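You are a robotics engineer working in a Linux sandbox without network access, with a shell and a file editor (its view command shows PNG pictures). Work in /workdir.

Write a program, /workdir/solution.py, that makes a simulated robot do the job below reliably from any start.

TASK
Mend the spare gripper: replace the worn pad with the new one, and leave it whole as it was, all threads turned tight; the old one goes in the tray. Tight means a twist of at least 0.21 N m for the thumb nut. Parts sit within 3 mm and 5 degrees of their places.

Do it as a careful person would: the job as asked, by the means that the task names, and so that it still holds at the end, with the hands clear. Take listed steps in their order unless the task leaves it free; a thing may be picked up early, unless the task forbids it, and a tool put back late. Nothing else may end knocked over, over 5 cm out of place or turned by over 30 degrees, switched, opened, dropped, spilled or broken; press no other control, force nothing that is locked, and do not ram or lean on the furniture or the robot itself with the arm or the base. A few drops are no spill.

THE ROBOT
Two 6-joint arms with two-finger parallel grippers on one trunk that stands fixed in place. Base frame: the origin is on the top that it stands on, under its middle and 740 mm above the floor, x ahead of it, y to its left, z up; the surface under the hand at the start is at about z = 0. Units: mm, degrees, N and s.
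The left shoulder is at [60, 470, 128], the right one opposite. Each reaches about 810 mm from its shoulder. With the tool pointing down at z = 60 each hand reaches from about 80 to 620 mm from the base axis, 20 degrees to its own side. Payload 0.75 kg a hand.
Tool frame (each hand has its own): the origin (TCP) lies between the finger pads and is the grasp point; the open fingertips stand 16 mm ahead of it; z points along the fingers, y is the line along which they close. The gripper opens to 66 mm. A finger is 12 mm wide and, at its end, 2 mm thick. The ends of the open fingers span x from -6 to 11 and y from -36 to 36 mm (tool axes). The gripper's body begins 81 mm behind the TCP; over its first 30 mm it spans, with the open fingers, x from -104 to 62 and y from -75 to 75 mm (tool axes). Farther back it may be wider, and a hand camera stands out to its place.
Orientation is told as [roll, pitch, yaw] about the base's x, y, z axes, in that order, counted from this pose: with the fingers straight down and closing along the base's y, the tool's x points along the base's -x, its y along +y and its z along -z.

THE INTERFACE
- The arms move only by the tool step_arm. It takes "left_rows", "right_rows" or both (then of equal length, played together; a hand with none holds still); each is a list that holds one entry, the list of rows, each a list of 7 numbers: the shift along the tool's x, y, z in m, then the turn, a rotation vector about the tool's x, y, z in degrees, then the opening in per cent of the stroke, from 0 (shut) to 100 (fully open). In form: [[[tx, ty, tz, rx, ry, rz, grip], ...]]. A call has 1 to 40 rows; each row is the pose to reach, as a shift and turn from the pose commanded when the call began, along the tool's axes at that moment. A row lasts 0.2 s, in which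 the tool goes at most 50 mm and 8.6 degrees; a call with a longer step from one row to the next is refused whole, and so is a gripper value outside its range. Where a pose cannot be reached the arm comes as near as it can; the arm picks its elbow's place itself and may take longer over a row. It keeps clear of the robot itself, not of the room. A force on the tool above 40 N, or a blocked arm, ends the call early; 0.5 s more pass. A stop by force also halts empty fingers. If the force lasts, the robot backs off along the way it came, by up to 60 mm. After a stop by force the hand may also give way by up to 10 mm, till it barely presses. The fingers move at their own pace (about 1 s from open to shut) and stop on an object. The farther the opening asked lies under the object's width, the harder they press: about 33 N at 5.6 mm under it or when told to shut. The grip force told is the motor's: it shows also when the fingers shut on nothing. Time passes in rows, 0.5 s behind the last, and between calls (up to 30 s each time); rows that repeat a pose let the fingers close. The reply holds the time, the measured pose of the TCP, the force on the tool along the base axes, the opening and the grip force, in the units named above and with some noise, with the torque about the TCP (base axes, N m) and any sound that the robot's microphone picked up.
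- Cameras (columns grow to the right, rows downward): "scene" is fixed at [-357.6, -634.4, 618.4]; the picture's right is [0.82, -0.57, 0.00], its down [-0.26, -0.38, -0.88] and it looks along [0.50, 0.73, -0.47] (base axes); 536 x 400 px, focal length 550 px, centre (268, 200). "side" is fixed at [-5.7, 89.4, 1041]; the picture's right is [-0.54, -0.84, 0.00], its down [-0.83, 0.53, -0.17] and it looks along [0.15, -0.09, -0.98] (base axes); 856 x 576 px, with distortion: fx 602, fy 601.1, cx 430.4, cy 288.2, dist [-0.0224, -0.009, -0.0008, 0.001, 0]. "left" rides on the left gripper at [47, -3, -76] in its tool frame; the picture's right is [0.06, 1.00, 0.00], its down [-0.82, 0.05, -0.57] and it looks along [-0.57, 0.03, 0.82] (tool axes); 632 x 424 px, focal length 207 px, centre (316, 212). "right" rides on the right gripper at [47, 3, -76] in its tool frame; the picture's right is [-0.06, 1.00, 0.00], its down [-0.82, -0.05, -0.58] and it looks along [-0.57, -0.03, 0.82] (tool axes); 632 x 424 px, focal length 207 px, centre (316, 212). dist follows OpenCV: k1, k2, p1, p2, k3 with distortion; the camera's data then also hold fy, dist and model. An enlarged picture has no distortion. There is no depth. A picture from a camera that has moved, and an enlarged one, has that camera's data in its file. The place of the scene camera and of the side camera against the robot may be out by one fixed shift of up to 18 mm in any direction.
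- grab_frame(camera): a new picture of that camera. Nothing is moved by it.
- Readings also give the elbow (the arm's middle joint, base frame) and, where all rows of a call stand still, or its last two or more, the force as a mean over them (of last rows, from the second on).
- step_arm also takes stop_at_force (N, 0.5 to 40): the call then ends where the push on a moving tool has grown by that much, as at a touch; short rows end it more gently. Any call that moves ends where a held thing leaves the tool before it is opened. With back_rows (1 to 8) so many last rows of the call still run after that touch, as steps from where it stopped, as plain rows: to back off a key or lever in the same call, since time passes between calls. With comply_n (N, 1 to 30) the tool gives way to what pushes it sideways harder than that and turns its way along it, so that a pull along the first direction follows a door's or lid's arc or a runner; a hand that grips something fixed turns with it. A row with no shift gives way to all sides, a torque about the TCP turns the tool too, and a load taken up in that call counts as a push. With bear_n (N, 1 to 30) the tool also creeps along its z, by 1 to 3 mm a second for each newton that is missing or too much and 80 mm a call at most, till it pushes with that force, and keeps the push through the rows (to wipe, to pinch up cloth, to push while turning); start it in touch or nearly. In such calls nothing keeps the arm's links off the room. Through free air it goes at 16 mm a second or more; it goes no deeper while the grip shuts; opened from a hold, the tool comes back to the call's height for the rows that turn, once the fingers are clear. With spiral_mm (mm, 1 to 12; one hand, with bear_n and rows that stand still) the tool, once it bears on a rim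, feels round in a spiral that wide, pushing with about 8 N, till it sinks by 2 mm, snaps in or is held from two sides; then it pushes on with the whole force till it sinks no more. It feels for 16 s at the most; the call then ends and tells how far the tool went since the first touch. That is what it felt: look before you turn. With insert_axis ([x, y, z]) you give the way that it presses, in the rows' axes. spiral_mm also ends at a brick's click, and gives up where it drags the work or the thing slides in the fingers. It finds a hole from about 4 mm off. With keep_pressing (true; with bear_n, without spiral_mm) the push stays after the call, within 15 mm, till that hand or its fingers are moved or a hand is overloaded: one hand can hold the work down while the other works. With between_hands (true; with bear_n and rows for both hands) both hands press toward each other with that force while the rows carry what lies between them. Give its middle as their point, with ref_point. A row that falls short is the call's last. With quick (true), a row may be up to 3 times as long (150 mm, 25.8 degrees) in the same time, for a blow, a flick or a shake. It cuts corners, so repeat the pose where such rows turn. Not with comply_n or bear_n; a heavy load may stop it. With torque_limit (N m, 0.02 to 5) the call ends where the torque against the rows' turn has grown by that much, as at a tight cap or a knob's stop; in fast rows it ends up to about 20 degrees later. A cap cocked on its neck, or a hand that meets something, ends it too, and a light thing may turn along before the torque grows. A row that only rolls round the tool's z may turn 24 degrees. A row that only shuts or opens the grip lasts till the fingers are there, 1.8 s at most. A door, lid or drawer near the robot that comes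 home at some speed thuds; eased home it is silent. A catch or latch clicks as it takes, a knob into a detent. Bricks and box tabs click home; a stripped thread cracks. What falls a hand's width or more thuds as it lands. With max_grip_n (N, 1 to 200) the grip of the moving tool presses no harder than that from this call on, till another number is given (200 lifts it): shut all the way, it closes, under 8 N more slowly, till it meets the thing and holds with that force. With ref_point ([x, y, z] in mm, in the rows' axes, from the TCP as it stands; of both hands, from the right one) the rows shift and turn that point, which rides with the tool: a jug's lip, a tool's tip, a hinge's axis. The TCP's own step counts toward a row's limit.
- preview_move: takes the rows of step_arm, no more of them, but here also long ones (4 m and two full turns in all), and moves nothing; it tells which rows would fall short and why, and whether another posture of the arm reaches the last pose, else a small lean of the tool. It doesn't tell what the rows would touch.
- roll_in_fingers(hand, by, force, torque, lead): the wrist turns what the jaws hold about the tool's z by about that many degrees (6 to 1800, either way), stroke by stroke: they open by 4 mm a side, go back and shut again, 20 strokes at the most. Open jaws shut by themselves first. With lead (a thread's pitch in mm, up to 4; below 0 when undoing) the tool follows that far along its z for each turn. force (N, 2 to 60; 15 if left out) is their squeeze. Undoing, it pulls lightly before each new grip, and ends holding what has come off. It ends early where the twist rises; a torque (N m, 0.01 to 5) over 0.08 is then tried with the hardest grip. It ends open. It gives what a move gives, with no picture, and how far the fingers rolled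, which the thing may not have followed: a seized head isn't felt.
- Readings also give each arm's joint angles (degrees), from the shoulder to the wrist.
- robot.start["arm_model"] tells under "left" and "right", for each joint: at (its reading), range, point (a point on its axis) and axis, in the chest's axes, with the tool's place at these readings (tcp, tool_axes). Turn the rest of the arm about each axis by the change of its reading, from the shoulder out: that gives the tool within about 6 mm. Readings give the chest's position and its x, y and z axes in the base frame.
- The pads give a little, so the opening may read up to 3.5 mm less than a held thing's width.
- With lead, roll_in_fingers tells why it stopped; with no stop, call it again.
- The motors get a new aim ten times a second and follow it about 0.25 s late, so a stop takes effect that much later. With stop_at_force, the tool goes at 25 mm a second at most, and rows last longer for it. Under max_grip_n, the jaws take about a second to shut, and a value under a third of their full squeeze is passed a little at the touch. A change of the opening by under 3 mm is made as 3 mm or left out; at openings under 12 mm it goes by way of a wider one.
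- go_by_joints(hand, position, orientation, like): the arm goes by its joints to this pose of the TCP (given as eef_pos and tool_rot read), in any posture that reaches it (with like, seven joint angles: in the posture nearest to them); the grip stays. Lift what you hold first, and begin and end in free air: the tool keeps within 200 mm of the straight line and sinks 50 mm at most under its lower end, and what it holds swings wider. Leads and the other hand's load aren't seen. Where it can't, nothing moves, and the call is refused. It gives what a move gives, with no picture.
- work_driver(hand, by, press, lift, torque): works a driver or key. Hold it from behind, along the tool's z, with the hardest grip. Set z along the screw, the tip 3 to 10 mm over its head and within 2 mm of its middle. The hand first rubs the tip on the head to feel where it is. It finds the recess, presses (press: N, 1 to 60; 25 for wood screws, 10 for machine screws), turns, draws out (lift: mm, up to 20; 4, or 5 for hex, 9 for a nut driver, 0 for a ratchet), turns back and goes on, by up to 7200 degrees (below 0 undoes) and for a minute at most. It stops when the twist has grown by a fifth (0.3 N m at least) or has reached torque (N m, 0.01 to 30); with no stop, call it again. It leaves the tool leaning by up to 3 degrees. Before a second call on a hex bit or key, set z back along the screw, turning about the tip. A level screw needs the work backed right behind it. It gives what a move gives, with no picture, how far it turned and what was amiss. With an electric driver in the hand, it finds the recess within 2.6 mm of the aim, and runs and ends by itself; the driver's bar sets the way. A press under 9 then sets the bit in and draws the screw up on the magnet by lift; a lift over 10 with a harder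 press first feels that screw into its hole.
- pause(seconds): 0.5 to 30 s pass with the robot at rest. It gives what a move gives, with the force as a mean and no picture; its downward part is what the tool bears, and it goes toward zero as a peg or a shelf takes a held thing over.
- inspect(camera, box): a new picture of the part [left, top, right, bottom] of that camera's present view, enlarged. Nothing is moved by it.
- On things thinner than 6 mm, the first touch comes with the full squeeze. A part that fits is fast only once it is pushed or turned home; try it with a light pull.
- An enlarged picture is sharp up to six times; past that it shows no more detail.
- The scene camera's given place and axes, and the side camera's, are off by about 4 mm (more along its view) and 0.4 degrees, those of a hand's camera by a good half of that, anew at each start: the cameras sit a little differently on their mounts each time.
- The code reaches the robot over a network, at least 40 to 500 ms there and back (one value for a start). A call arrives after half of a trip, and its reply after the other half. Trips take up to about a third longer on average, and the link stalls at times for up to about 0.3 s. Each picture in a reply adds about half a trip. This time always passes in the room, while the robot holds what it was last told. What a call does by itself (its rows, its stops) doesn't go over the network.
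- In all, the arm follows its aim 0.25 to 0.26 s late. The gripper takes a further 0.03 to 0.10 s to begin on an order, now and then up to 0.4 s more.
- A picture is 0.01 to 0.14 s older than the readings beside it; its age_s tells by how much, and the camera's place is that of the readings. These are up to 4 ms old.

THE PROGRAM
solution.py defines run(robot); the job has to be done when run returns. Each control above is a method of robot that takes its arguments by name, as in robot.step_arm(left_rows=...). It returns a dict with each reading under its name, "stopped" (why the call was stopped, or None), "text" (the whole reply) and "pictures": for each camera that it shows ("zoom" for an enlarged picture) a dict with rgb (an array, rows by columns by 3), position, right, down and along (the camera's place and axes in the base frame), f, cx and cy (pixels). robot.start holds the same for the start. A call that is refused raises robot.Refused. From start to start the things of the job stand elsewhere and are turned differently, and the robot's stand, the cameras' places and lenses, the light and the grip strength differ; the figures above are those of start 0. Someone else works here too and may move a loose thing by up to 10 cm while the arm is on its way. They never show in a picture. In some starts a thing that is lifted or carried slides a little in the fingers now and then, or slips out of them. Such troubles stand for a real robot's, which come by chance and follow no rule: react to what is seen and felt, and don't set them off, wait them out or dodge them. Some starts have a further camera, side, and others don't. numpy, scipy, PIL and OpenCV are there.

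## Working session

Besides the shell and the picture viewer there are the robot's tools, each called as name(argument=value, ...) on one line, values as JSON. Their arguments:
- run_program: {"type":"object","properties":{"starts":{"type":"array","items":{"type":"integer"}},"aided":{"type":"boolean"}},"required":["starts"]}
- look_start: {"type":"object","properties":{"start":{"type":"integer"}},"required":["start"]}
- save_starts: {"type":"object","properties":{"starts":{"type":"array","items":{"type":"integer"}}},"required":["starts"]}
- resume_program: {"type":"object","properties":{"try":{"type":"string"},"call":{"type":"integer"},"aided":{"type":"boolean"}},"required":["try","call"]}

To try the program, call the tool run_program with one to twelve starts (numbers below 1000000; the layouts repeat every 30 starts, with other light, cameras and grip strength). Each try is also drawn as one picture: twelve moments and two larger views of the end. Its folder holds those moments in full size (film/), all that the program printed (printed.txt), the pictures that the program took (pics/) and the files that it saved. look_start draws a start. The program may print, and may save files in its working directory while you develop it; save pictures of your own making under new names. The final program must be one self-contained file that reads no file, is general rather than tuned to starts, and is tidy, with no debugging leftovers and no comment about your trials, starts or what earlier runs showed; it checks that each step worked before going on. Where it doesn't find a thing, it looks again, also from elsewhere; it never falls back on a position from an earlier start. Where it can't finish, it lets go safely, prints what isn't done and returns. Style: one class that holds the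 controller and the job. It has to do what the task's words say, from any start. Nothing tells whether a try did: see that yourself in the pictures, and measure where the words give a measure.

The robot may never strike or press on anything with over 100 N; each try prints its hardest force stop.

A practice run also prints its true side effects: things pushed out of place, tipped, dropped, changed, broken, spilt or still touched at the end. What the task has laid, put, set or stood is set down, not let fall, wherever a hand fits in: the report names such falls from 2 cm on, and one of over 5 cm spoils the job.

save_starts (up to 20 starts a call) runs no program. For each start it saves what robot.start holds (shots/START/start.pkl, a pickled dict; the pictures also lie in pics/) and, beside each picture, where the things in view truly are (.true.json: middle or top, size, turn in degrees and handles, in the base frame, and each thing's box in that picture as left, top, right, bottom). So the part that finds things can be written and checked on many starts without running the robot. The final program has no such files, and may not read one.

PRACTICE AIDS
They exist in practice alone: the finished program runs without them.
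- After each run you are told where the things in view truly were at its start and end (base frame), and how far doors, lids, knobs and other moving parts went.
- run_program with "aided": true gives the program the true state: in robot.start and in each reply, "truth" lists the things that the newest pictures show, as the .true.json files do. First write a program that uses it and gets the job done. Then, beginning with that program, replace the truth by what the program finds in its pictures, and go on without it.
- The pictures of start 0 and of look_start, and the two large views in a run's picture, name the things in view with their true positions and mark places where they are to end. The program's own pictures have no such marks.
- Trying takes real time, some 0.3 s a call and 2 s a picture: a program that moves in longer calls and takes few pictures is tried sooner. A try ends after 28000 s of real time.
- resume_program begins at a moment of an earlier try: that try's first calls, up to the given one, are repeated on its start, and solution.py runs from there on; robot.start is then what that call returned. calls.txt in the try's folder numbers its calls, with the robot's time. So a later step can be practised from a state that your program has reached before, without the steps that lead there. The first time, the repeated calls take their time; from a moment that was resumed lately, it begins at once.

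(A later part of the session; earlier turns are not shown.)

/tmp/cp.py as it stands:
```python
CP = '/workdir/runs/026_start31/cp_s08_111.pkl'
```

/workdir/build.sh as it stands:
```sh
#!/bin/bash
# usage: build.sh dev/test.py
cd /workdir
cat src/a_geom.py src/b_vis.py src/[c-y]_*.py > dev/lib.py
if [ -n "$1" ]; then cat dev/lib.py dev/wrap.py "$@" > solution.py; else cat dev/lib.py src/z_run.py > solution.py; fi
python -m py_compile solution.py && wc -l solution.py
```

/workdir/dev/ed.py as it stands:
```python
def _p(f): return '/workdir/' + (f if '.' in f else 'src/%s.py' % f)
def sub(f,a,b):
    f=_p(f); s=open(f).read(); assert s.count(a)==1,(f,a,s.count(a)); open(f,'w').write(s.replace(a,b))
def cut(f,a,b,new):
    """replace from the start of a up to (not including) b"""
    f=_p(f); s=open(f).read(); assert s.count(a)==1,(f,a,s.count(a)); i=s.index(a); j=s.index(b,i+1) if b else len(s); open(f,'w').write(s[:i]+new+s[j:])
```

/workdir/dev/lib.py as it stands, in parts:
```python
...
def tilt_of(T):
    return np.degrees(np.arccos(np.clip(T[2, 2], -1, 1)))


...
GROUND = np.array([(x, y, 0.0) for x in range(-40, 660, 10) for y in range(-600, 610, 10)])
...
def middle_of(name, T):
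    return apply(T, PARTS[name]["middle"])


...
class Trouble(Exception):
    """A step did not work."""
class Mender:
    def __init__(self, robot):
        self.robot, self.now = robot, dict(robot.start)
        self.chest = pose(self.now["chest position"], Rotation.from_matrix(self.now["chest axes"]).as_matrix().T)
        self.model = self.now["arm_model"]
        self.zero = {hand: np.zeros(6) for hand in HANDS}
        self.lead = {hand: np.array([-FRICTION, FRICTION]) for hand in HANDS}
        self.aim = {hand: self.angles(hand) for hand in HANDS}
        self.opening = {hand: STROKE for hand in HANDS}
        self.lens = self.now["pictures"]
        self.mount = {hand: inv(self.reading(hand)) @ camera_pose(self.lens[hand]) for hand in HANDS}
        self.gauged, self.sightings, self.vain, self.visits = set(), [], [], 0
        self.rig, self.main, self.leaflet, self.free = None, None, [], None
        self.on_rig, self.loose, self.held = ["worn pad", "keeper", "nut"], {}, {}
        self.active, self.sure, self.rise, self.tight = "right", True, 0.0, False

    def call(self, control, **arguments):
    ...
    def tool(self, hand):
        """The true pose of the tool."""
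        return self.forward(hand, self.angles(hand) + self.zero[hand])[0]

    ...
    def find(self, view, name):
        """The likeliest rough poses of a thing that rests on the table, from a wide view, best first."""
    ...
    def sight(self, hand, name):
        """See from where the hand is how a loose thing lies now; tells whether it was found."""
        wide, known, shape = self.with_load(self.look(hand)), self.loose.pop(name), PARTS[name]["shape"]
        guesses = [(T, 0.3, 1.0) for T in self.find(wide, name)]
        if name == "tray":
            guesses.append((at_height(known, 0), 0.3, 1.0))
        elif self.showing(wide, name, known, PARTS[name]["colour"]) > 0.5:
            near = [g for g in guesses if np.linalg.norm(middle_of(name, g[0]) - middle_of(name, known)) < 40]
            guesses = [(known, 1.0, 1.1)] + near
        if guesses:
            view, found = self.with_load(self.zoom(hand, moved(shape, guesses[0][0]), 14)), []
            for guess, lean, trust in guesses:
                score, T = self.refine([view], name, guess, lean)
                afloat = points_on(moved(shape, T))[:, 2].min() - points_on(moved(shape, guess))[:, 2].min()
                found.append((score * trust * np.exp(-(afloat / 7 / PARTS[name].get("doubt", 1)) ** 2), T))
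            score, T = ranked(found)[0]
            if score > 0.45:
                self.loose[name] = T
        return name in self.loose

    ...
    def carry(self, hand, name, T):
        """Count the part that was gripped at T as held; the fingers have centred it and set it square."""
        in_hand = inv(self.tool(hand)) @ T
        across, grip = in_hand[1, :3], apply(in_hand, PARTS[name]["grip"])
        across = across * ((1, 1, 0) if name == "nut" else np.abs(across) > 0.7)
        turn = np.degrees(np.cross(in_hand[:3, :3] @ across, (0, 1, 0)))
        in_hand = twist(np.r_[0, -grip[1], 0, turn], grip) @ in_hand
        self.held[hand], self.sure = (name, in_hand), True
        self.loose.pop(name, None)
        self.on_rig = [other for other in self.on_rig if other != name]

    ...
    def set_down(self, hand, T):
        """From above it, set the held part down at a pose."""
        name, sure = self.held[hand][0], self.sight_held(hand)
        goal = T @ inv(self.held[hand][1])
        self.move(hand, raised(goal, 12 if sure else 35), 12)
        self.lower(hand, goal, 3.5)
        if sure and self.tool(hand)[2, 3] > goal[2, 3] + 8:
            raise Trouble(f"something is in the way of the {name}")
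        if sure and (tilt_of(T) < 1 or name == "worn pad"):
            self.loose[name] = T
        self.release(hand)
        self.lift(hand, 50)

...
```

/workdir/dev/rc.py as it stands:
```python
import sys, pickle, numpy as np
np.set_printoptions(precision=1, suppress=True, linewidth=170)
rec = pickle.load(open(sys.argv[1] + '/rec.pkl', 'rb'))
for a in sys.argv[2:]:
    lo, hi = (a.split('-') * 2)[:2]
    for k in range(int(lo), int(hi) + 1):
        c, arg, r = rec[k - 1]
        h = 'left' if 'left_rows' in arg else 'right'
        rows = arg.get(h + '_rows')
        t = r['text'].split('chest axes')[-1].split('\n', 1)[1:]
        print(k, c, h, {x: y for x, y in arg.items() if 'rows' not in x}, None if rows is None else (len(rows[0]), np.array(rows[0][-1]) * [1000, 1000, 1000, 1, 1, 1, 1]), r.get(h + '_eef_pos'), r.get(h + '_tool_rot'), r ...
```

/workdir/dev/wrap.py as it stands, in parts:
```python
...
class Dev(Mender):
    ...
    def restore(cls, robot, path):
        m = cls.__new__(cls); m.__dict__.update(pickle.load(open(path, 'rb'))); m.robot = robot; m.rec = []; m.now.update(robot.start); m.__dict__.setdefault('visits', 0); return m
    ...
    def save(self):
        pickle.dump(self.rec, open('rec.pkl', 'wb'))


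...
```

View /tmp/a.png

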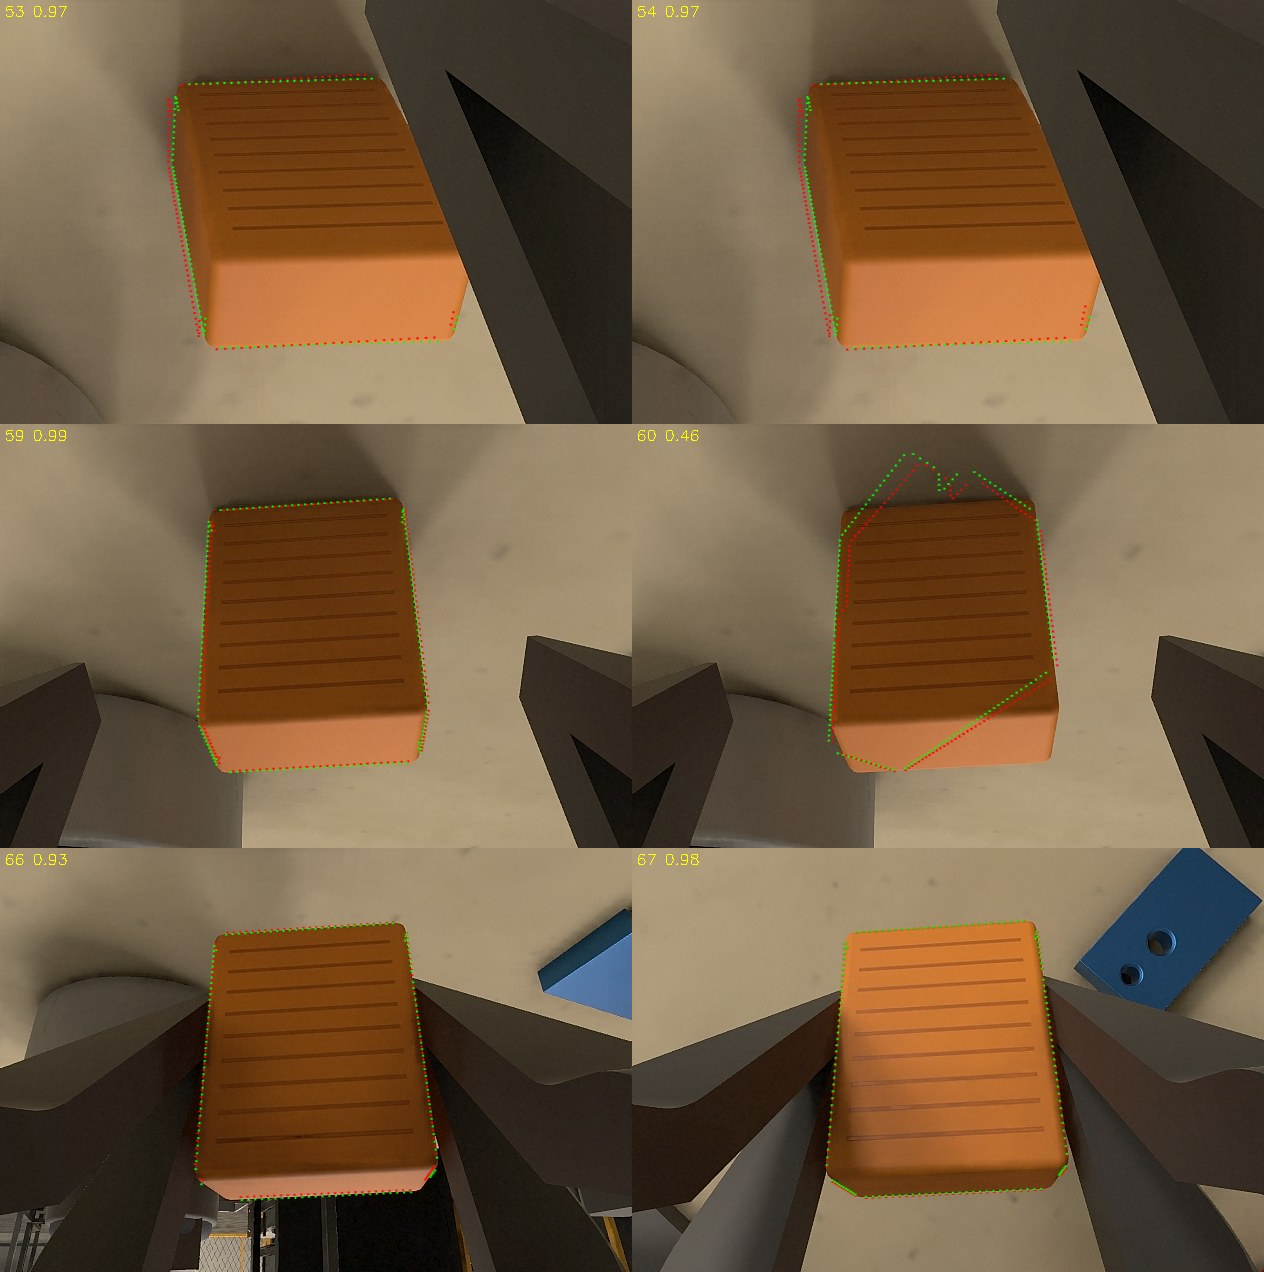

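```bash
cd /workdir && cat src/b_vis.py; python dev/rc.py runs/037_start61 140-147
```

```text
# ---------------------------------------------------------------- pictures
# A view is a picture with its camera's f, cx, cy and pose, and with "mask": what stands in front of the lens.

SHADE = np.eye(3, dtype=np.float32) - 0.2     # weighs a change of hue above one of brightness
PAINT_TONES = np.log(np.array(list(PAINTS.values())) + 10.0) @ SHADE


def camera_pose(picture):
    axes = np.column_stack([picture["right"], picture["down"], picture["along"]])
    return pose(picture["position"], Rotation.from_matrix(axes).as_matrix())


def project(view, points):
    seen = apply(inv(view["pose"]), points)
    return seen[..., :2] / np.maximum(seen[..., 2:], 1.0) * view["f"] + (view["cx"], view["cy"])


def rays(view, pixels):
    """The lines of sight through pixels, scaled to a depth of 1."""
    flat = (np.asarray(pixels, float) - (view["cx"], view["cy"])) / view["f"]
    return np.concatenate([flat, np.ones_like(flat[..., :1])], axis=-1) @ view["pose"][:3, :3].T


def at_level(view, pixel, z):
    """Where the line of sight through a pixel comes down to the height z."""
    eye, way = view["pose"][:3, 3], rays(view, pixel)
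    return eye + way * (z - eye[2]) / min(way[2], -1e-3)


def cast(view, pixels, solids):
    """Depth, paint and index of the first solid behind each pixel."""
    eye, ways = view["pose"][:3, 3], rays(view, pixels)
    depth, paint, index = np.full(len(ways), np.inf), np.full(len(ways), PAINT["unknown"]), np.full(len(ways), -1)
    for i, solid in enumerate(solids):
        normals = solid["planes"][:, :3]
        slope = ways @ normals.T
        reach = -(normals @ eye + solid["planes"][:, 3]) / np.where(slope == 0, 1e-12, slope)
        near = np.where(slope < 0, reach, -np.inf).max(axis=1)
        hit = (near < np.where(slope >= 0, reach, np.inf).min(axis=1)) & (near > 0) & (near < depth)
        depth[hit], paint[hit], index[hit] = near[hit], solid["paint"], i
    return depth, paint, index


def colour_mask(view, colour):
    tone = np.log(cv2.GaussianBlur(view["rgb"].astype(np.float32), (0, 0), 0.8) + 10)
    warm, yellow, bright = tone[..., 0] - tone[..., 1], tone[..., 1] - tone[..., 2], tone.mean(axis=2)
    beige = (abs(warm - 0.11) < 0.12) & (yellow > 0.11) & (yellow < 0.32) & (bright > 4.15)
    if beige.mean() > 0.08:     # the table tells the camera's colour cast and exposure
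        warm, yellow, bright = (a - np.median(a[beige]) + b for a, b in ((warm, 0.11), (yellow, 0.19), (bright, 4.75)))
    glare = (bright > 5.05) & (yellow > 0.25) & (yellow > warm + 0.24)
    return {"blue": (warm < -0.22) & (yellow < -0.17),
            "brass": (warm < 0.44) & (yellow > 1.7 * warm) & ((warm > 0.08) & (yellow > 0.42) | glare),
            "orange": (warm > 0.45) & (yellow > 0.5),
            "red": (warm > 0.5) & (yellow < 0.36),
            "brown": (warm > 0.19) & (warm < 0.5) & (yellow > 0.14) & (yellow < 0.42) & (bright < 4.45),
            "table": (abs(warm - 0.11) < 0.08) & (yellow > 0.12) & (yellow < 0.31) & (bright > 3.9),
            "white": (abs(warm - 0.04) < 0.1) & (abs(yellow + 0.01) < 0.1) & (bright > 4.45)}[colour]


def centroid(mask):
    moments = cv2.moments(mask.astype(np.uint8))
    return np.array([moments["m10"], moments["m01"]]) / moments["m00"] + 0.5


def patches(view, mask, ground, z, least, most):
    """The patches of a mask that measure least to most mm^2 if they are z above the ground, as (place, mask)."""
    for cleaning in (cv2.MORPH_CLOSE, cv2.MORPH_OPEN):
        mask = cv2.morphologyEx(mask.astype(np.uint8), cleaning, np.ones((3, 3), np.uint8))
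    count, labels, stats, middles = cv2.connectedComponentsWithStats(mask)
    found = []
    for i in np.flatnonzero(stats[1:, cv2.CC_STAT_AREA] > 25) + 1:
        pixel = middles[i] + 0.5
        depth = min(cast(view, pixel[None], ground)[0][0], 3000)
        place = at_level(view, pixel, max(view["pose"][2, 3] + depth * rays(view, pixel)[2], 0) + z)
        seen = apply(inv(view["pose"]), place)
        area = stats[i, cv2.CC_STAT_AREA] * seen[2] ** 3 / np.linalg.norm(seen) / view["f"] ** 2
        if least < area < most and (np.abs(place[:2]) < (700, 560)).all():
            found.append((place, labels == i))
    return sorted(found, key=lambda patch: -patch[1].sum())


def crossing(views, pixels):
    """The point nearest to the lines of sight through a pixel of each view."""
    ways = [rays(view, pixel) for view, pixel in zip(views, pixels)]
    across = [np.eye(3) - np.outer(way, way) / (way @ way) for way in ways]
    return np.linalg.solve(sum(across), sum(A @ view["pose"][:3, 3] for A, view in zip(across, views)))


def on_ground(view, mask, points):
    """Which points fall on a mask of the picture, clear of the fingers."""
    pixels = np.floor(project(view, points)).astype(int)
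    inside = (pixels >= 0).all(axis=1) & (pixels < mask.shape[::-1]).all(axis=1)
    pixels[~inside] = 0
    mask = mask & ~silhouette(view, view["mask"])
    return inside & (apply(inv(view["pose"]), points)[:, 2] > 1) & mask[pixels[:, 1], pixels[:, 0]]


def outline(view, solids, others):
    """The visible outline points of solids: place, normal in the picture, and the step in tone across them."""
    eye, points, ways, owner = view["pose"][:3, 3], [], [], []
    for i, solid in enumerate(solids):
        P, D = solid["samples"], solid["ways"]
        out = np.cross(D, P - eye)
        out *= np.sign(((P - solid["corners"].mean(axis=0)) * out).sum(axis=1, keepdims=True))
        points.append(P + solid["radii"][:, None] * out / (np.linalg.norm(out, axis=1, keepdims=True) + 1e-9))
        ways.append(D)
        owner.append(np.full(len(P), i))
    points, ways, owner = np.vstack(points), np.vstack(ways), np.concatenate(owner)
    depth, pixels = apply(inv(view["pose"]), points)[:, 2], project(view, points)
    along = project(view, points + ways) - pixels
    length = np.linalg.norm(along, axis=1)
    keep = ((depth > 20) & (length * depth / view["f"] > 0.25) & (pixels > 4).all(axis=1)
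            & (pixels < np.subtract(view["rgb"].shape[1::-1], 5)).all(axis=1))
    points, owner, depth, pixels = points[keep], owner[keep], depth[keep], pixels[keep]
    normals = along[keep][:, ::-1] * (-1, 1) / length[keep, None]
    aside = normals * (0.7 * view["f"] / depth)[:, None]
    (d0, paint0, own0), (d1, paint1, own1) = (cast(view, pixels + s * aside, solids + others + view["mask"])
                                              for s in (-1, 1))
    keep = (((own0 == owner) ^ (own1 == owner)) & (paint0 != paint1) & (np.maximum(paint0, paint1) < PAINT["unknown"])
            & (np.where(own0 == owner, d1, d0) > depth - 2.5))
    return points[keep], normals[keep], (PAINT_TONES[paint1] - PAINT_TONES[paint0])[keep]


def find_edges(view, pixels, normals, steps, reach):
    """How far along its normal each expected step in tone shows in the picture, and how clearly (0 to 1)."""
    offsets = np.arange(-reach - 3, reach + 3.1, 0.5)
    line = pixels[:, None] + normals[:, None] * offsets[:, None] - 0.5
    rgb = view["rgb"].astype(np.float32) + 10
    profile = np.mean([cv2.remap(rgb, (line + w * normals[:, None, ::-1] * (1, -1)).astype(np.float32), None,
                                 cv2.INTER_LINEAR, borderMode=cv2.BORDER_REPLICATE) for w in (-1.2, 0, 1.2)], axis=0)
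    weights = (steps / (steps ** 2).sum(axis=1, keepdims=True)) @ SHADE
    rise = 2 * gaussian_filter1d((np.log(profile) * weights[:, None]).sum(axis=2), 2.0, axis=1, order=1)
    score = np.minimum(rise, 0.25) * np.exp(-0.5 * (offsets / (0.9 * reach)) ** 2) + 0.01 * rise
    rows, best = np.arange(len(pixels)), score[:, 6:-6].argmax(axis=1) + 6
    # The logarithm pulls an edge to its dark side, so the place is taken from the plain values.
    weights = weights / profile[rows, best]
    slope = gaussian_filter1d((profile * weights[:, None]).sum(axis=2), 2.0, axis=1, order=1)
    strength = rise[rows, best]
    for _ in range(5):
        best = best + np.sign(slope[rows, best + 1] - slope[rows, best - 1]).astype(int) * (
            np.maximum(slope[rows, best + 1], slope[rows, best - 1]) > slope[rows, best])
    a, b, c = (slope[rows, best + k] for k in (-1, 0, 1))
    clear = (strength > 0.03) & (b >= a) & (b >= c)
    fine = 0.25 * (a - c) / np.where(clear, a - 2 * b + c - 1e-9, -np.inf)
    return offsets[best] + fine, clear * np.minimum(strength / 0.12, 1)


def fit(views, solids, guess, others, spread, centre, reach, slack=0.0):
    """Fit a shape's pose to its outline in views; returns the pose and the share of the outline that was found.

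    The guess is trusted to within spread (shifts and turns about centre, in the shape's axes), the cameras' places
    to within slack, and edges are first looked for reach mm to either side.
    """
    def placed(w, index):
        return pose(w[6:].reshape(-1, 3)[index] if slack else (0, 0, 0)) @ guess @ twist(w[:6], centre)

    def misses(w):
        return np.concatenate([(project(views[index], apply(placed(w, index), points)) * normals).sum(axis=1) - found
                               for index, points, normals, found, *_ in seen])

    centre, spread = np.asarray(centre, float), np.r_[spread, [slack] * 3 * len(views) if slack else []]
    v, share = np.zeros(len(spread)), 0.0
    for shrink in (1, 0.7, 0.45, 0.28, 0.16, 0.1, 0):
        seen = []
        for index, view in enumerate(views):
            T = placed(v, index)
            points, normals, steps = outline(view, moved(solids, T), others)
            if len(points):
                scale = view["f"] / apply(inv(view["pose"]) @ T, centre)[2]
                pixels, wide = project(view, points), float(np.clip(np.round(reach * shrink * scale), 3, 80))
                offsets, clear = find_edges(view, pixels, normals, steps, wide)
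                seen.append((index, apply(inv(T), points), normals, (pixels * normals).sum(axis=1) + offsets, clear,
                             np.full(len(points), wide), np.full(len(points), max(1.5, 0.5 * scale))))
        if sum(len(s[1]) for s in seen) < 20:
            return guess, 0.0
        clear, wide, close = (np.concatenate([s[k] for s in seen]) for k in (4, 5, 6))
        for k in range(5):
            miss = misses(v)
            J = np.stack([(misses(v + 1e-3 * e) - miss) / 1e-3 for e in np.eye(len(v))], axis=1)
            soft = np.maximum(wide / 2.5 * 0.75 ** k, 0.6 * close)
            weight = clear / (1 + (miss / soft) ** 2) ** 2 / (3 * soft) ** 2
            v = v - np.linalg.solve(J.T @ (J * weight[:, None]) + np.diag(spread ** -2.0),
                                    J.T @ (weight * miss) + v / spread ** 2)
        share = float(np.mean((clear > 0) & (np.abs(misses(v)) < close)))
    return guess @ twist(v[:6], centre), share


def silhouette(view, solids):
    mask = np.zeros(view["rgb"].shape[:2], np.uint8)
    for solid in solids:
        if apply(inv(view["pose"]), solid["corners"])[:, 2].max() < 1:
            continue
        pixels = np.clip(project(view, solid["corners"]) - 0.5, -40000, 40000)
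        cv2.fillConvexPoly(mask, cv2.convexHull(np.round(pixels * 8).astype(np.int32)), 1, shift=3)
    return mask > 0


def overlap(a, b):
    return (a & b).sum() / max((a | b).sum(), 1)


def match_patch(view, name, patch, turns, others):
    """Shift each pose level until the part's silhouette lies on a patch; returns (overlap, pose) for each."""
    free = ~silhouette(view, view["mask"] + above(others, middle_of(name, turns[0])[2])) | patch
    left, top, width, height = cv2.boundingRect(patch.astype(np.uint8))
    rim = max(width, height) // 2 + 5
    window = np.s_[max(top - rim, 0):top + height + rim, max(left - rim, 0):left + width + rim]
    view = dict(view, rgb=view["rgb"][window], cx=view["cx"] - window[1].start, cy=view["cy"] - window[0].start)
    free, patch, matches = free[window], patch[window], []
    for T in turns:
        place = middle_of(name, T)
        goal = at_level(view, centroid(patch), place[2])
        for _ in range(3):
            T = pose(goal - place) @ T
            shown = silhouette(view, [dict(corners=apply(T, s["corners"])) for s in PARTS[name]["shape"]]) & free
            place = at_level(view, centroid(shown), place[2]) if shown.any() else goal
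        matches.append((overlap(shown, patch), T))
    return matches


def holes_shown(view, name, T):
    """How clearly the picture shows the rims of a part's holes where a pose puts them (0 to 1)."""
    part = PARTS[name]
    eye = apply(inv(T), view["pose"][:3, 3]) - part["middle"]
    if abs(eye[2]) < 0.6 * np.linalg.norm(eye):
        return 0.0
    rims = np.hstack([np.multiply.outer(radius + np.linspace(-0.7, 0.7, 9), circle(24))
                      + (0, y, part["size"][2] * (eye[2] > 0)) for y, radius in part["holes"]])
    pixels = project(view, apply(T, rims)).T[::-1] - 0.5
    tone = map_coordinates(cv2.GaussianBlur(np.log(view["rgb"].mean(axis=2) + 10), (0, 0), 1.2), pixels, order=1)
    free = map_coordinates(~silhouette(view, view["mask"]), pixels, order=0).all(axis=1)
    return np.mean(free * np.minimum(np.ptp(tone, axis=1) / 0.45, 1))


def right_way(views, name, T):
    """A part's pose, or its twin if the holes say so."""
    if "twin" not in PARTS[name]:
        return T
    twin = T @ twist(np.r_[0, 0, 0, PARTS[name]["twin"]], np.array(PARTS[name]["middle"]))
    own, other = (np.mean([holes_shown(view, name, at) for view in views]) for at in (T, twin))
    return twin if other > own + 0.15 else T


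def ranked(scored):
    """Tuples that begin with a score, best first."""
    return sorted(scored, key=lambda entry: -entry[0])
140 inspect right {'camera': 'right', 'box': [165, 106, 455, 301]} None None None None None None 
141 step_arm right {} (30, array([-72.3, 124. ,  35.2,  24.7,  12.9, 151.3,   0. ])) [110.6, -164.1, 80.9] [0.0, 10.3, 54.9] [1.1, 2.2, -1.2] 39.1 None 
142 step_arm right {} (24, array([ 81.6, -46.1,  10.1, -42.3,  20.2,  92.8,   0. ])) [100.2, -258.2, 88.7] [0.5, 39.1, -46.1] [1.9, 0.4, -0.8] 39.1 None 
143 grab_frame right {'camera': 'right'} None None None None None None 
144 inspect right {'camera': 'right', 'box': [165, 107, 456, 302]} None None None None None None 
145 step_arm right {} (8, array([-36.2,  -0.6,  43.5,   1.2,  -0.1,  -0. ,   0. ])) [101.8, -257.2, 34.1] [0.4, 39.0, -46.0] [0.6, -0.4, 1.0] 39.1 None 
146 step_arm right {'stop_at_force': 15} (6, array([-6.6, -0.5,  8.1,  0.4,  0. ,  0.2,  0. ])) [101.5, -254.5, 32.6] [0.0, 39.9, -46.7] [0.7, 1.4, 1.9] 39.1 stopped in row 5 (right hand): the force on the tool changed by as much as was asked; the commanded pose now lies on the row's line, as far along as the tool got stopped in row 5 (right hand): the force on the tool changed by as much as was asked; the commanded pose now lies on the row's line, as far along as the tool got
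147 step_arm right {} (2, array([0., 0., 0., 0., 0., 0., 0.])) [101.5, -254.6, 32.6] [0.1, 39.8, -46.6] [0.8, 0.7, 1.5] 39.1 None 
```

```bash
cd /workdir && grep -v "^  fit" runs/037_start59/log.txt | grep -B22 -A22 "TROUBLE" | cut -c1-220 | head -90; python dev/rc.py runs/037_start59 183-195 | cut -c1-200
```

```text
=== checkpoint s09 144 t 288.0 real 354
STEP [] held {'left': 'new pad'} loose {'nut': [160.0, -80.0, 0.0], 'keeper': [94.0, -120.0, 0.0], 'worn pad': [214.0, -216.0, 0.0], 'tray': [217.0, -216.0, 1.0]} binned True
  zero left [ 1.28  0.73 -0.87 -2.71 -1.72  0.99] rig [274.14 -29.67] -0.48
  held True new pad [ 0.14  0.29 32.03] tool z in part [ 0.01  0.   -1.  ] open 39.0
     truth new pad [267.0, 11.0, 125.0] -90.0 0 mine-true [ 4.55 -0.81  1.16] yaw -0.3 tilt 0.4
  settle 8 [-0.27  0.32 -0.29 -0.12  0.11  0.2 ]
  sink 12 [ 0.09 -0.84 -4.24  0.51  0.28  0.02] over floor 4.1 F [-1.1, 2.0, 7.5]
  STOP 172 stopped in row 5 (left hand): it sank and bears again, or is held from two sides; the commanded pose is now the measured one [0.2, 0.1, 3.7]
  sink 3 [ 0.32 -0.11 -0.58 -0.   -0.1  -0.01] over floor 10.2 F [0.1, 1.1, 8.6]
  lower 4 [ 0.   -0.3  -0.23 -0.18  0.28  0.05] F [0.1, 1.1, 8.6] None
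  zero left [ 1.33  0.76 -0.98 -2.8  -1.67  0.98] rig [274.15 -29.59] -0.54
  at_seat new pad True
=== checkpoint s10 180 t 361.4 real 448
STEP ['new pad'] held {} loose {'nut': [160.0, -80.0, 0.0], 'keeper': [94.0, -120.0, 0.0], 'worn pad': [214.0, -216.0, 0.0], 'tray': [217.0, -216.0, 1.0]} binned True
  next_grip keeper right GRIP 0s yaw 90 tilt 0 None
  holes keeper 0.65 0.05 tilt 0 
  holes keeper 0.05 0.65 tilt 0 FLIP
  sight right keeper (array([  94.39, -119.11,   -0.52]), 'yaw -90.0 tilt 0.0')
     truth keeper [94.0, -118.0, 5.0] -179.0 0 mine-true [ 6.39 -1.11 -0.53] yaw -1.0 tilt 0.0
  next_grip keeper right GRIP 0s yaw 90 tilt 0 None
  settle 1 [-1.02  0.68 -0.01  0.2   0.23 -0.24]
  settle 3 [-0.27 -0.34  0.32 -0.1  -0.04 -0.1 ]
TROUBLE 192 the fingers did not close on the keeper
=== checkpoint t10 192 t 387.9 real 468
Trying again: the fingers did not close on the keeper.
=== checkpoint s11 194 t 392.6 real 471
STEP ['new pad'] held {} loose {'nut': [160.0, -80.0, 0.0], 'worn pad': [214.0, -216.0, 0.0], 'tray': [217.0, -216.0, 1.0], 'keeper': [94.0, -119.0, -1.0]} binned True
  next_grip keeper right GRIP 0s yaw -90 tilt 0 None
  holes keeper 0.07 0.37 tilt 0 FLIP
  holes keeper 0.00 0.00 tilt 0 
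  sight right keeper (array([ 98.58, -58.84,  -0.76]), 'yaw -87.1 tilt 0.0')
     truth keeper [101.0, -58.0, 5.0] -176.0 0 mine-true [ 3.57 -0.54 -0.76] yaw -1.1 tilt 0.0
  next_grip keeper right GRIP 0s yaw 90 tilt 0 None
=== checkpoint s12 198 t 402.0 real 481
STEP ['new pad'] held {} loose {'nut': [160.0, -80.0, 0.0], 'worn pad': [214.0, -216.0, 0.0], 'tray': [217.0, -216.0, 1.0], 'keeper': [99.0, -59.0, -1.0]} binned True
  next_grip keeper right GRIP 0s yaw 90 tilt 0 None
  holes keeper 0.67 0.05 tilt 0 
  holes keeper 0.05 0.67 tilt 0 FLIP
  sight right keeper (array([100.87, -59.69,  -0.65]), 'yaw -87.0 tilt 0.0')
     truth keeper [101.0, -58.0, 5.0] -176.0 0 mine-true [ 5.87 -1.37 -0.65] yaw -1.0 tilt 0.0
  next_grip keeper right GRIP 0s yaw 90 tilt 0 None
  settle 1 [ 1.02  1.08  1.55 -0.38 -0.31  0.33]
  settle 1 [ 0.07 -0.3  -0.03 -0.51 -0.05  0.38]
  holes keeper 0.50 0.05 tilt 2 
  held True keeper [0.03 4.94 4.52] tool z in part [-0.    0.04 -1.  ] open 35.2
183 grab_frame right {'camera': 'right'} None None None None None None 
184 inspect right {'camera': 'right', 'box': [206, 77, 413, 216]} None None None None None None 
185 step_arm right {} (2, array([-2.3, -3.1, -1.8, -0.4,  0.2, -0.4, 78.8])) [98.4, -122.5, 69.2] [-0.6, 1.2, 1.1] [-0.1, 2.7, 0.1] 52.0 None 
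186 step_arm right {'stop_at_force': 15} (12, array([-2.1, -2.1, 39.2,  0.8,  0.2,  0.3, 78.8])) [101.5, -122.6, 34.3] [-0.2, 1.1, 1.1] [-0.1, 0.7, 0.7] 52.0 None 
187 step_arm right {} (2, array([ 1. ,  2.4, -4.4, -0.4,  0. ,  0.3, 78.8])) [101.0, -124.8, 34.3] [-0.7, 1.2, 1.1] [-0.8, -2.6, -0.3] 52.0 None 
188 step_arm right {'stop_at_force': 15} (6, array([ 0.5, -2.2, 19.8,  0.3,  0.1,  0.5, 78.8])) [100.8, -122.6, 17.7] [-0.3, 1.3, 0.5] [1.3, -0.5, 1.2] 52.0 None 
189 step_arm right {} (2, array([-1.5,  0.1, -5.3, -0.4, -0.4, -1. , 78.8])) [101.3, -124.0, 17.0] [-0.5, 1.1, 1.1] [-0.5, 1.2, 0.2] 52.0 None 
190 step_arm right {} (4, array([ 1. ,  2.7, -2.6, -0.5,  0.3,  0.7, 78.8])) [100.1, -125.1, 17.1] [-0.9, 1.5, 0.9] [-0.3, -0.5, -2.4] 52.0 None 
191 step_arm right {} (2, array([-1.2,  1.1, -1.5, -0.3, -0.3, -0.3, 78.8])) [100.5, -123.9, 18.6] [-0.4, 1.4, 0.9] [-0.7, -0.2, -1.1] 52.0 None 
192 step_arm right {} (2, array([0., 0., 0., 0., 0., 0., 0.])) [100.5, -123.0, 20.0] [-0.1, 1.4, 0.9] [-0.3, 0.7, -1.3] 0.0 None 
193 step_arm right {} (2, array([ 0. ,  0. ,  0. ,  0. ,  0. ,  0. , 18.2])) [100.9, -123.0, 20.1] [-0.1, 1.2, 1.0] [0.0, 0.6, -0.5] 12.0 None 
194 step_arm right {} (13, array([  0.9,   2.9, -48. ,  -0.7,  -0.1,  -0.3,  18.2])) [100.7, -122.7, 65.6] [0.2, 1.2, 1.1] [0.5, 0.2, -1.1] 12.0 None 
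195 step_arm right {} (27, array([   6.4,   -4.6,    2.9,    0.3,    1.4, -152.5,  100. ])) [97.0, -122.6, 66.7] [0.8, -0.9, 153.2] [0.3, 1.6, -0.5] 65.5 None 
```

```bash
cd /workdir && grep -v "^  fit" runs/037_start71/log.txt | grep -B14 -A22 "TROUBLE" | cut -c1-220 | head -120; python dev/rc.py runs/037_start71 212-224 | cut -c1-200
```

```text
  at_seat keeper True
=== checkpoint s12 214 t 366.0 real 459
STEP ['new pad', 'keeper'] held {} loose {'nut': [220.0, -160.0, 0.0], 'worn pad': [327.0, -236.0, 4.0], 'tray': [329.0, -236.0, 0.0]} binned True
  next_grip nut right GRIP 1s yaw -150 tilt 0 None
  holes nut 0.96 0.37 tilt 0 
  holes nut 0.28 0.61 tilt 180 FLIP
  holes nut 0.97 0.38 tilt 0 
  holes nut 0.17 0.10 tilt 43 
  holes nut 0.00 0.00 tilt 90 
  sight right nut (array([ 223.08, -159.27,    1.62]), 'yaw -82.3 tilt 0.0')
     truth nut [214.0, -160.0, 9.0] 117.0 0 mine-true [9.08 0.73 1.62] yaw 70.7 tilt 0.0
  next_grip nut right GRIP 1s yaw -150 tilt 0 None
  settle 0 [-0.16  0.77 -0.    0.07  0.   -0.26]
  settle 1 [ 0.33  0.61  0.09  0.45 -0.24  0.11]
TROUBLE 222 the fingers did not close on the nut
=== checkpoint t12 222 t 385.6 real 479
Trying again: the fingers did not close on the nut.
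=== checkpoint s13 224 t 390.2 real 482
STEP ['new pad', 'keeper'] held {} loose {'worn pad': [327.0, -236.0, 4.0], 'tray': [329.0, -236.0, 0.0], 'nut': [223.0, -159.0, 2.0]} binned True
  next_grip nut right GRIP 1s yaw -120 tilt 0 None
  holes nut 0.13 0.54 tilt 180 FLIP
  holes nut 1.00 0.16 tilt 0 
  holes nut 0.00 0.00 tilt 90 
  holes nut 0.17 0.14 tilt 43 
  sight right nut (array([ 199.84, -114.04,    1.46]), 'yaw 2.0 tilt 0.0')
     truth nut [191.0, -114.0, 9.0] 118.0 0 mine-true [ 8.84 -0.04  1.46] yaw 154.0 tilt 0.0
  next_grip nut right GRIP 1s yaw 90 tilt 0 None
=== checkpoint s14 227 t 393.9 real 491
STEP ['new pad', 'keeper'] held {} loose {'worn pad': [327.0, -236.0, 4.0], 'tray': [329.0, -236.0, 0.0], 'nut': [200.0, -114.0, 1.0]} binned True
  next_grip nut right GRIP 1s yaw 90 tilt 0 None
  holes nut 0.93 0.38 tilt 0 
  holes nut 0.34 0.80 tilt 180 FLIP
  holes nut 0.93 0.39 tilt 0 
  holes nut 0.00 0.00 tilt 43 
  holes nut 0.00 0.00 tilt 90 
  sight right nut (array([ 199.95, -113.45,    1.64]), 'yaw 8.0 tilt 0.0')
     truth nut [191.0, -114.0, 9.0] 118.0 0 mine-true [8.96 0.55 1.64] yaw 160.0 tilt 0.0
212 step_arm right {} (12, array([ -1. ,   1.1, -56.6,   1.3,  -1.7,  -0.1,  75.8])) [323.9, -74.7, 144.7] [2.6, 1.3, 90.4] [-0.8, 0.8, -0.9] 50.2 None 
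213 grab_frame right {'camera': 'right'} None None None None None None 
214 inspect right {'camera': 'right', 'box': [161, 65, 456, 264]} None None None None None None 
215 step_arm right {} (11, array([ 96.9, 109.4,  90.1,  -1.1,   2.3, -32.9, 100. ])) [214.9, -168.3, 74.1] [2.0, 0.6, 123.5] [0.7, 0.6, 0.9] 66.1 None 
216 grab_frame right {'camera': 'right'} None None None None None None 
217 inspect right {'camera': 'right', 'box': [248, 112, 378, 199]} None None None None None None 
218 step_arm right {} (2, array([-0.5, -9.2, -3.2,  0.7, -0.5, -3.6, 69.7])) [216.7, -167.9, 71.1] [2.3, 0.5, 127.0] [-1.0, -1.7, -1.1] 46.1 None 
219 step_arm right {'stop_at_force': 15} (9, array([ 2.7,  4.1, 31.4, -1. ,  0.4,  0.7, 69.7])) [217.8, -167.5, 45.5] [2.5, 0.4, 126.9] [-0.7, -0.1, 1.0] 46.1 None 
220 step_arm right {'stop_at_force': 15} (7, array([-3. ,  0.4, 18.5,  0. ,  0.1, -0. , 69.7])) [218.6, -166.3, 27.1] [2.5, 0.5, 126.6] [0.4, 0.7, 0.3] 46.1 None 
221 step_arm right {} (4, array([-1. , -4.2, -6.2,  0.6, -0.5, -0.1, 69.7])) [217.5, -167.2, 27.0] [2.9, 0.6, 126.5] [-1.2, -1.0, 0.0] 46.1 None 
222 step_arm right {} (2, array([0., 0., 0., 0., 0., 0., 0.])) [217.7, -166.9, 27.2] [2.9, 0.6, 126.6] [-0.6, -0.3, -0.7] 0.0 None 
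223 step_arm right {} (2, array([ 0. ,  0. ,  0. ,  0. ,  0. ,  0. , 18.2])) [218.1, -166.5, 27.2] [2.7, 0.5, 126.6] [0.5, -0.5, -0.3] 11.9 None 
224 step_arm right {} (13, array([ -1.5,  -1.4, -51.4,   1.2,  -0.5,  -0.3,  18.2])) [218.7, -165.6, 72.7] [2.4, 0.3, 126.6] [-0.4, 0.2, -2.0] 11.9 None 
```

```bash
cd /workdir/dev && cat > /tmp/e1.py <<'EOF'
from ed import *
sub('d_see', """        guesses = [(T, 0.3, 1.0) for T in self.find(wide, name)]
        if name == "tray":
""", """        # Two rests can have the same outline; a thing that was moved most likely still has the same side up.
        guesses = [(T, 0.3, 1.0 if T[2, :3] @ known[2, :3] > 0.9 else 0.92) for T in self.find(wide, name)]
        if name == "tray":
""")
sub('f_job', """        if sure and self.tool(hand)[2, 3] > goal[2, 3] + 8:
            raise Trouble(f"something is in the way of the {name}")
        if sure and (tilt_of(T) < 1 or name == "worn pad"):
""", """        early = self.tool(hand)[2, 3] > goal[2, 3] + 8
        if sure and early and not self.balked:      # if it touches early again, it sits otherwise than it looks
            self.balked = True
            self.free &= np.linalg.norm((GROUND - middle_of(name, T))[:, :2], axis=1) > 25
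            raise Trouble(f"something is in the way of the {name}")
        if sure and not early and (tilt_of(T) < 1 or name == "worn pad"):
""")
sub('f_job', """        self.held[hand], self.sure = (name, in_hand), True
""", """        self.held[hand], self.sure, self.balked = (name, in_hand), True, False
""")
sub('c_arm', """        self.active, self.sure, self.rise, self.tight = "right", True, 0.0, False
""", """        self.active, self.sure, self.balked, self.rise, self.tight = "right", True, False, 0.0, False
""")
EOF
PYTHONPATH=. python /tmp/e1.py; cd /workdir; cat res.sh; cat dev/t_edge.py; cat dev/full.py | head -150
```

```text
#!/bin/bash
# usage: res.sh run checkpoint-glob test.py  -> builds with CP set, prints call number
f=$(ls /workdir/runs/$1/cp_$2*.pkl | tail -1); echo "CP = '$f'" > /tmp/cp.py; shift; shift; /workdir/build.sh /tmp/cp.py "$@"; echo $f
MAXCALLS = 130
def run(robot):
    m = Dev.restore(robot, CP)
    m.take_up('right'); m.ncall = 0; m.opening['right'] = 66
    try: m.run()
    except TooLong: pass
    finally: m.save()
def run(robot):
    m = Dev(robot)
    try: m.run()
    except TooLong: print('Stopped: too long')
    finally: m.save()
```

```bash
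cd /workdir && cat > dev/t_go.py <<'EOF'
MAXCALLS = 300
def run(robot):
    m = Dev.restore(robot, CP)
    m.balked = False
    m.ncall = 0
    try: m.run()
    except TooLong: pass
    finally: m.save()
EOF
./res.sh 037_start61 s09 dev/t_go.py; grep -n "def restore" -A16 dev/*.py | head -40
```

```text
1947 solution.py
/workdir/runs/037_start61/cp_s09_126.pkl
dev/wrap.py:32:    def restore(cls, robot, path):
dev/wrap.py-33-        m = cls.__new__(cls); m.__dict__.update(pickle.load(open(path, 'rb'))); m.robot = robot; m.rec = []; m.now.update(robot.start); m.__dict__.setdefault('visits', 0); return m
dev/wrap.py-34-    def settle(self, hand, goal, point=TIP, **kw):
dev/wrap.py-35-        n = self.ncall; super().settle(hand, goal, point, **kw)
dev/wrap.py-36-        log('  settle', self.ncall - n, gap(goal @ pose(point), self.tool(hand) @ pose(point)))
dev/wrap.py-37-    def lower(self, hand, goal, force, *a, **kw):
dev/wrap.py-38-        n = self.ncall; r = super().lower(hand, goal, force, *a, **kw)
dev/wrap.py-39-        log('  lower', self.ncall - n, gap(goal, self.tool(hand)), 'F', self.now[hand + '_wrist_force'], self.now['stopped']); return r
dev/wrap.py-40-    def sink(self, hand, floor, force):
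dev/wrap.py-41-        n = self.ncall; T = self.tool(hand); super().sink(hand, floor, force)
dev/wrap.py-42-        log('  sink', self.ncall - n, gap(self.tool(hand) @ pose(TIP), T @ pose(TIP)), 'over floor %.1f' % (self.tool(hand)[2, 3] - floor), 'F', self.now[hand + '_wrist_force'])
dev/wrap.py-43-    def sight(self, hand, name):
dev/wrap.py-44-        ok = super().sight(hand, name); T = self.loose.get(name); log('  sight', hand, name, None if T is None else (T[:3, 3], 'yaw %.1f tilt %.1f' % (yaw_of(T), tilt_of(T))))
dev/wrap.py-45-        if T is not None: self.tr(name, T)
dev/wrap.py-46-        return ok
dev/wrap.py-47-    def refine(self, views, name, guess, lean):
dev/wrap.py-48-        s, T = super().refine(views, name, guess, lean); QUIET or log('  fit refine %.2f' % s); self.scores.append(round(s, 2)); return s, T
```

resume_program(try="037_start61", call=126, aided=true)

```text
start 61: the program ran to its end; ended at 934 s after 301 calls; force stops 0; side effects: grip pad right is still touched; picture: runs/038_start61/film.png
truly, at the start (base frame, mm): finger pad middle [270.0, 24.0, 88.0], turned 90.0 degrees; pad keeper middle [270.0, 62.0, 93.0], turned 90.0 degrees; new pad middle [155.0, 40.0, 26.0], turned -143.0 degrees; pad keeper middle [270.0, -122.0, 93.0], turned -90.0 degrees; thumb nut middle [270.0, 68.0, 107.0], turned -90.0 degrees; thumb nut middle [270.0, -128.0, 107.0], turned -90.0 degrees; worn pad middle [270.0, -84.0, 88.0], turned -90.0 degrees; scrap tray top [287.0, -290.0, 4.0], turned -88.0 degrees; tray middle [287.0, -290.0, 15.0], turned -88.0 degrees; leaflet middle [551.0, -60.0, 133.0], turned -95.0 degrees
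truly, at the end (base frame, mm): finger pad middle [270.0, 24.0, 88.0], turned 90.0 degrees; pad keeper middle [270.0, 62.0, 93.0], turned 90.0 degrees; new pad middle [263.0, -459.0, 18.0], turned 68.0 degrees; pad keeper middle [124.0, -163.0, 5.0], turned -91.0 degrees; thumb nut middle [270.0, 68.0, 107.0], turned -90.0 degrees; thumb nut middle [162.0, -221.0, 9.0], turned -70.0 degrees; worn pad middle [291.0, -288.0, 30.0], turned 2.0 degrees; scrap tray top [288.0, -290.0, 4.0], turned -88.0 degrees; tray middle [288.0, -290.0, 15.0], turned -88.0 degrees
```

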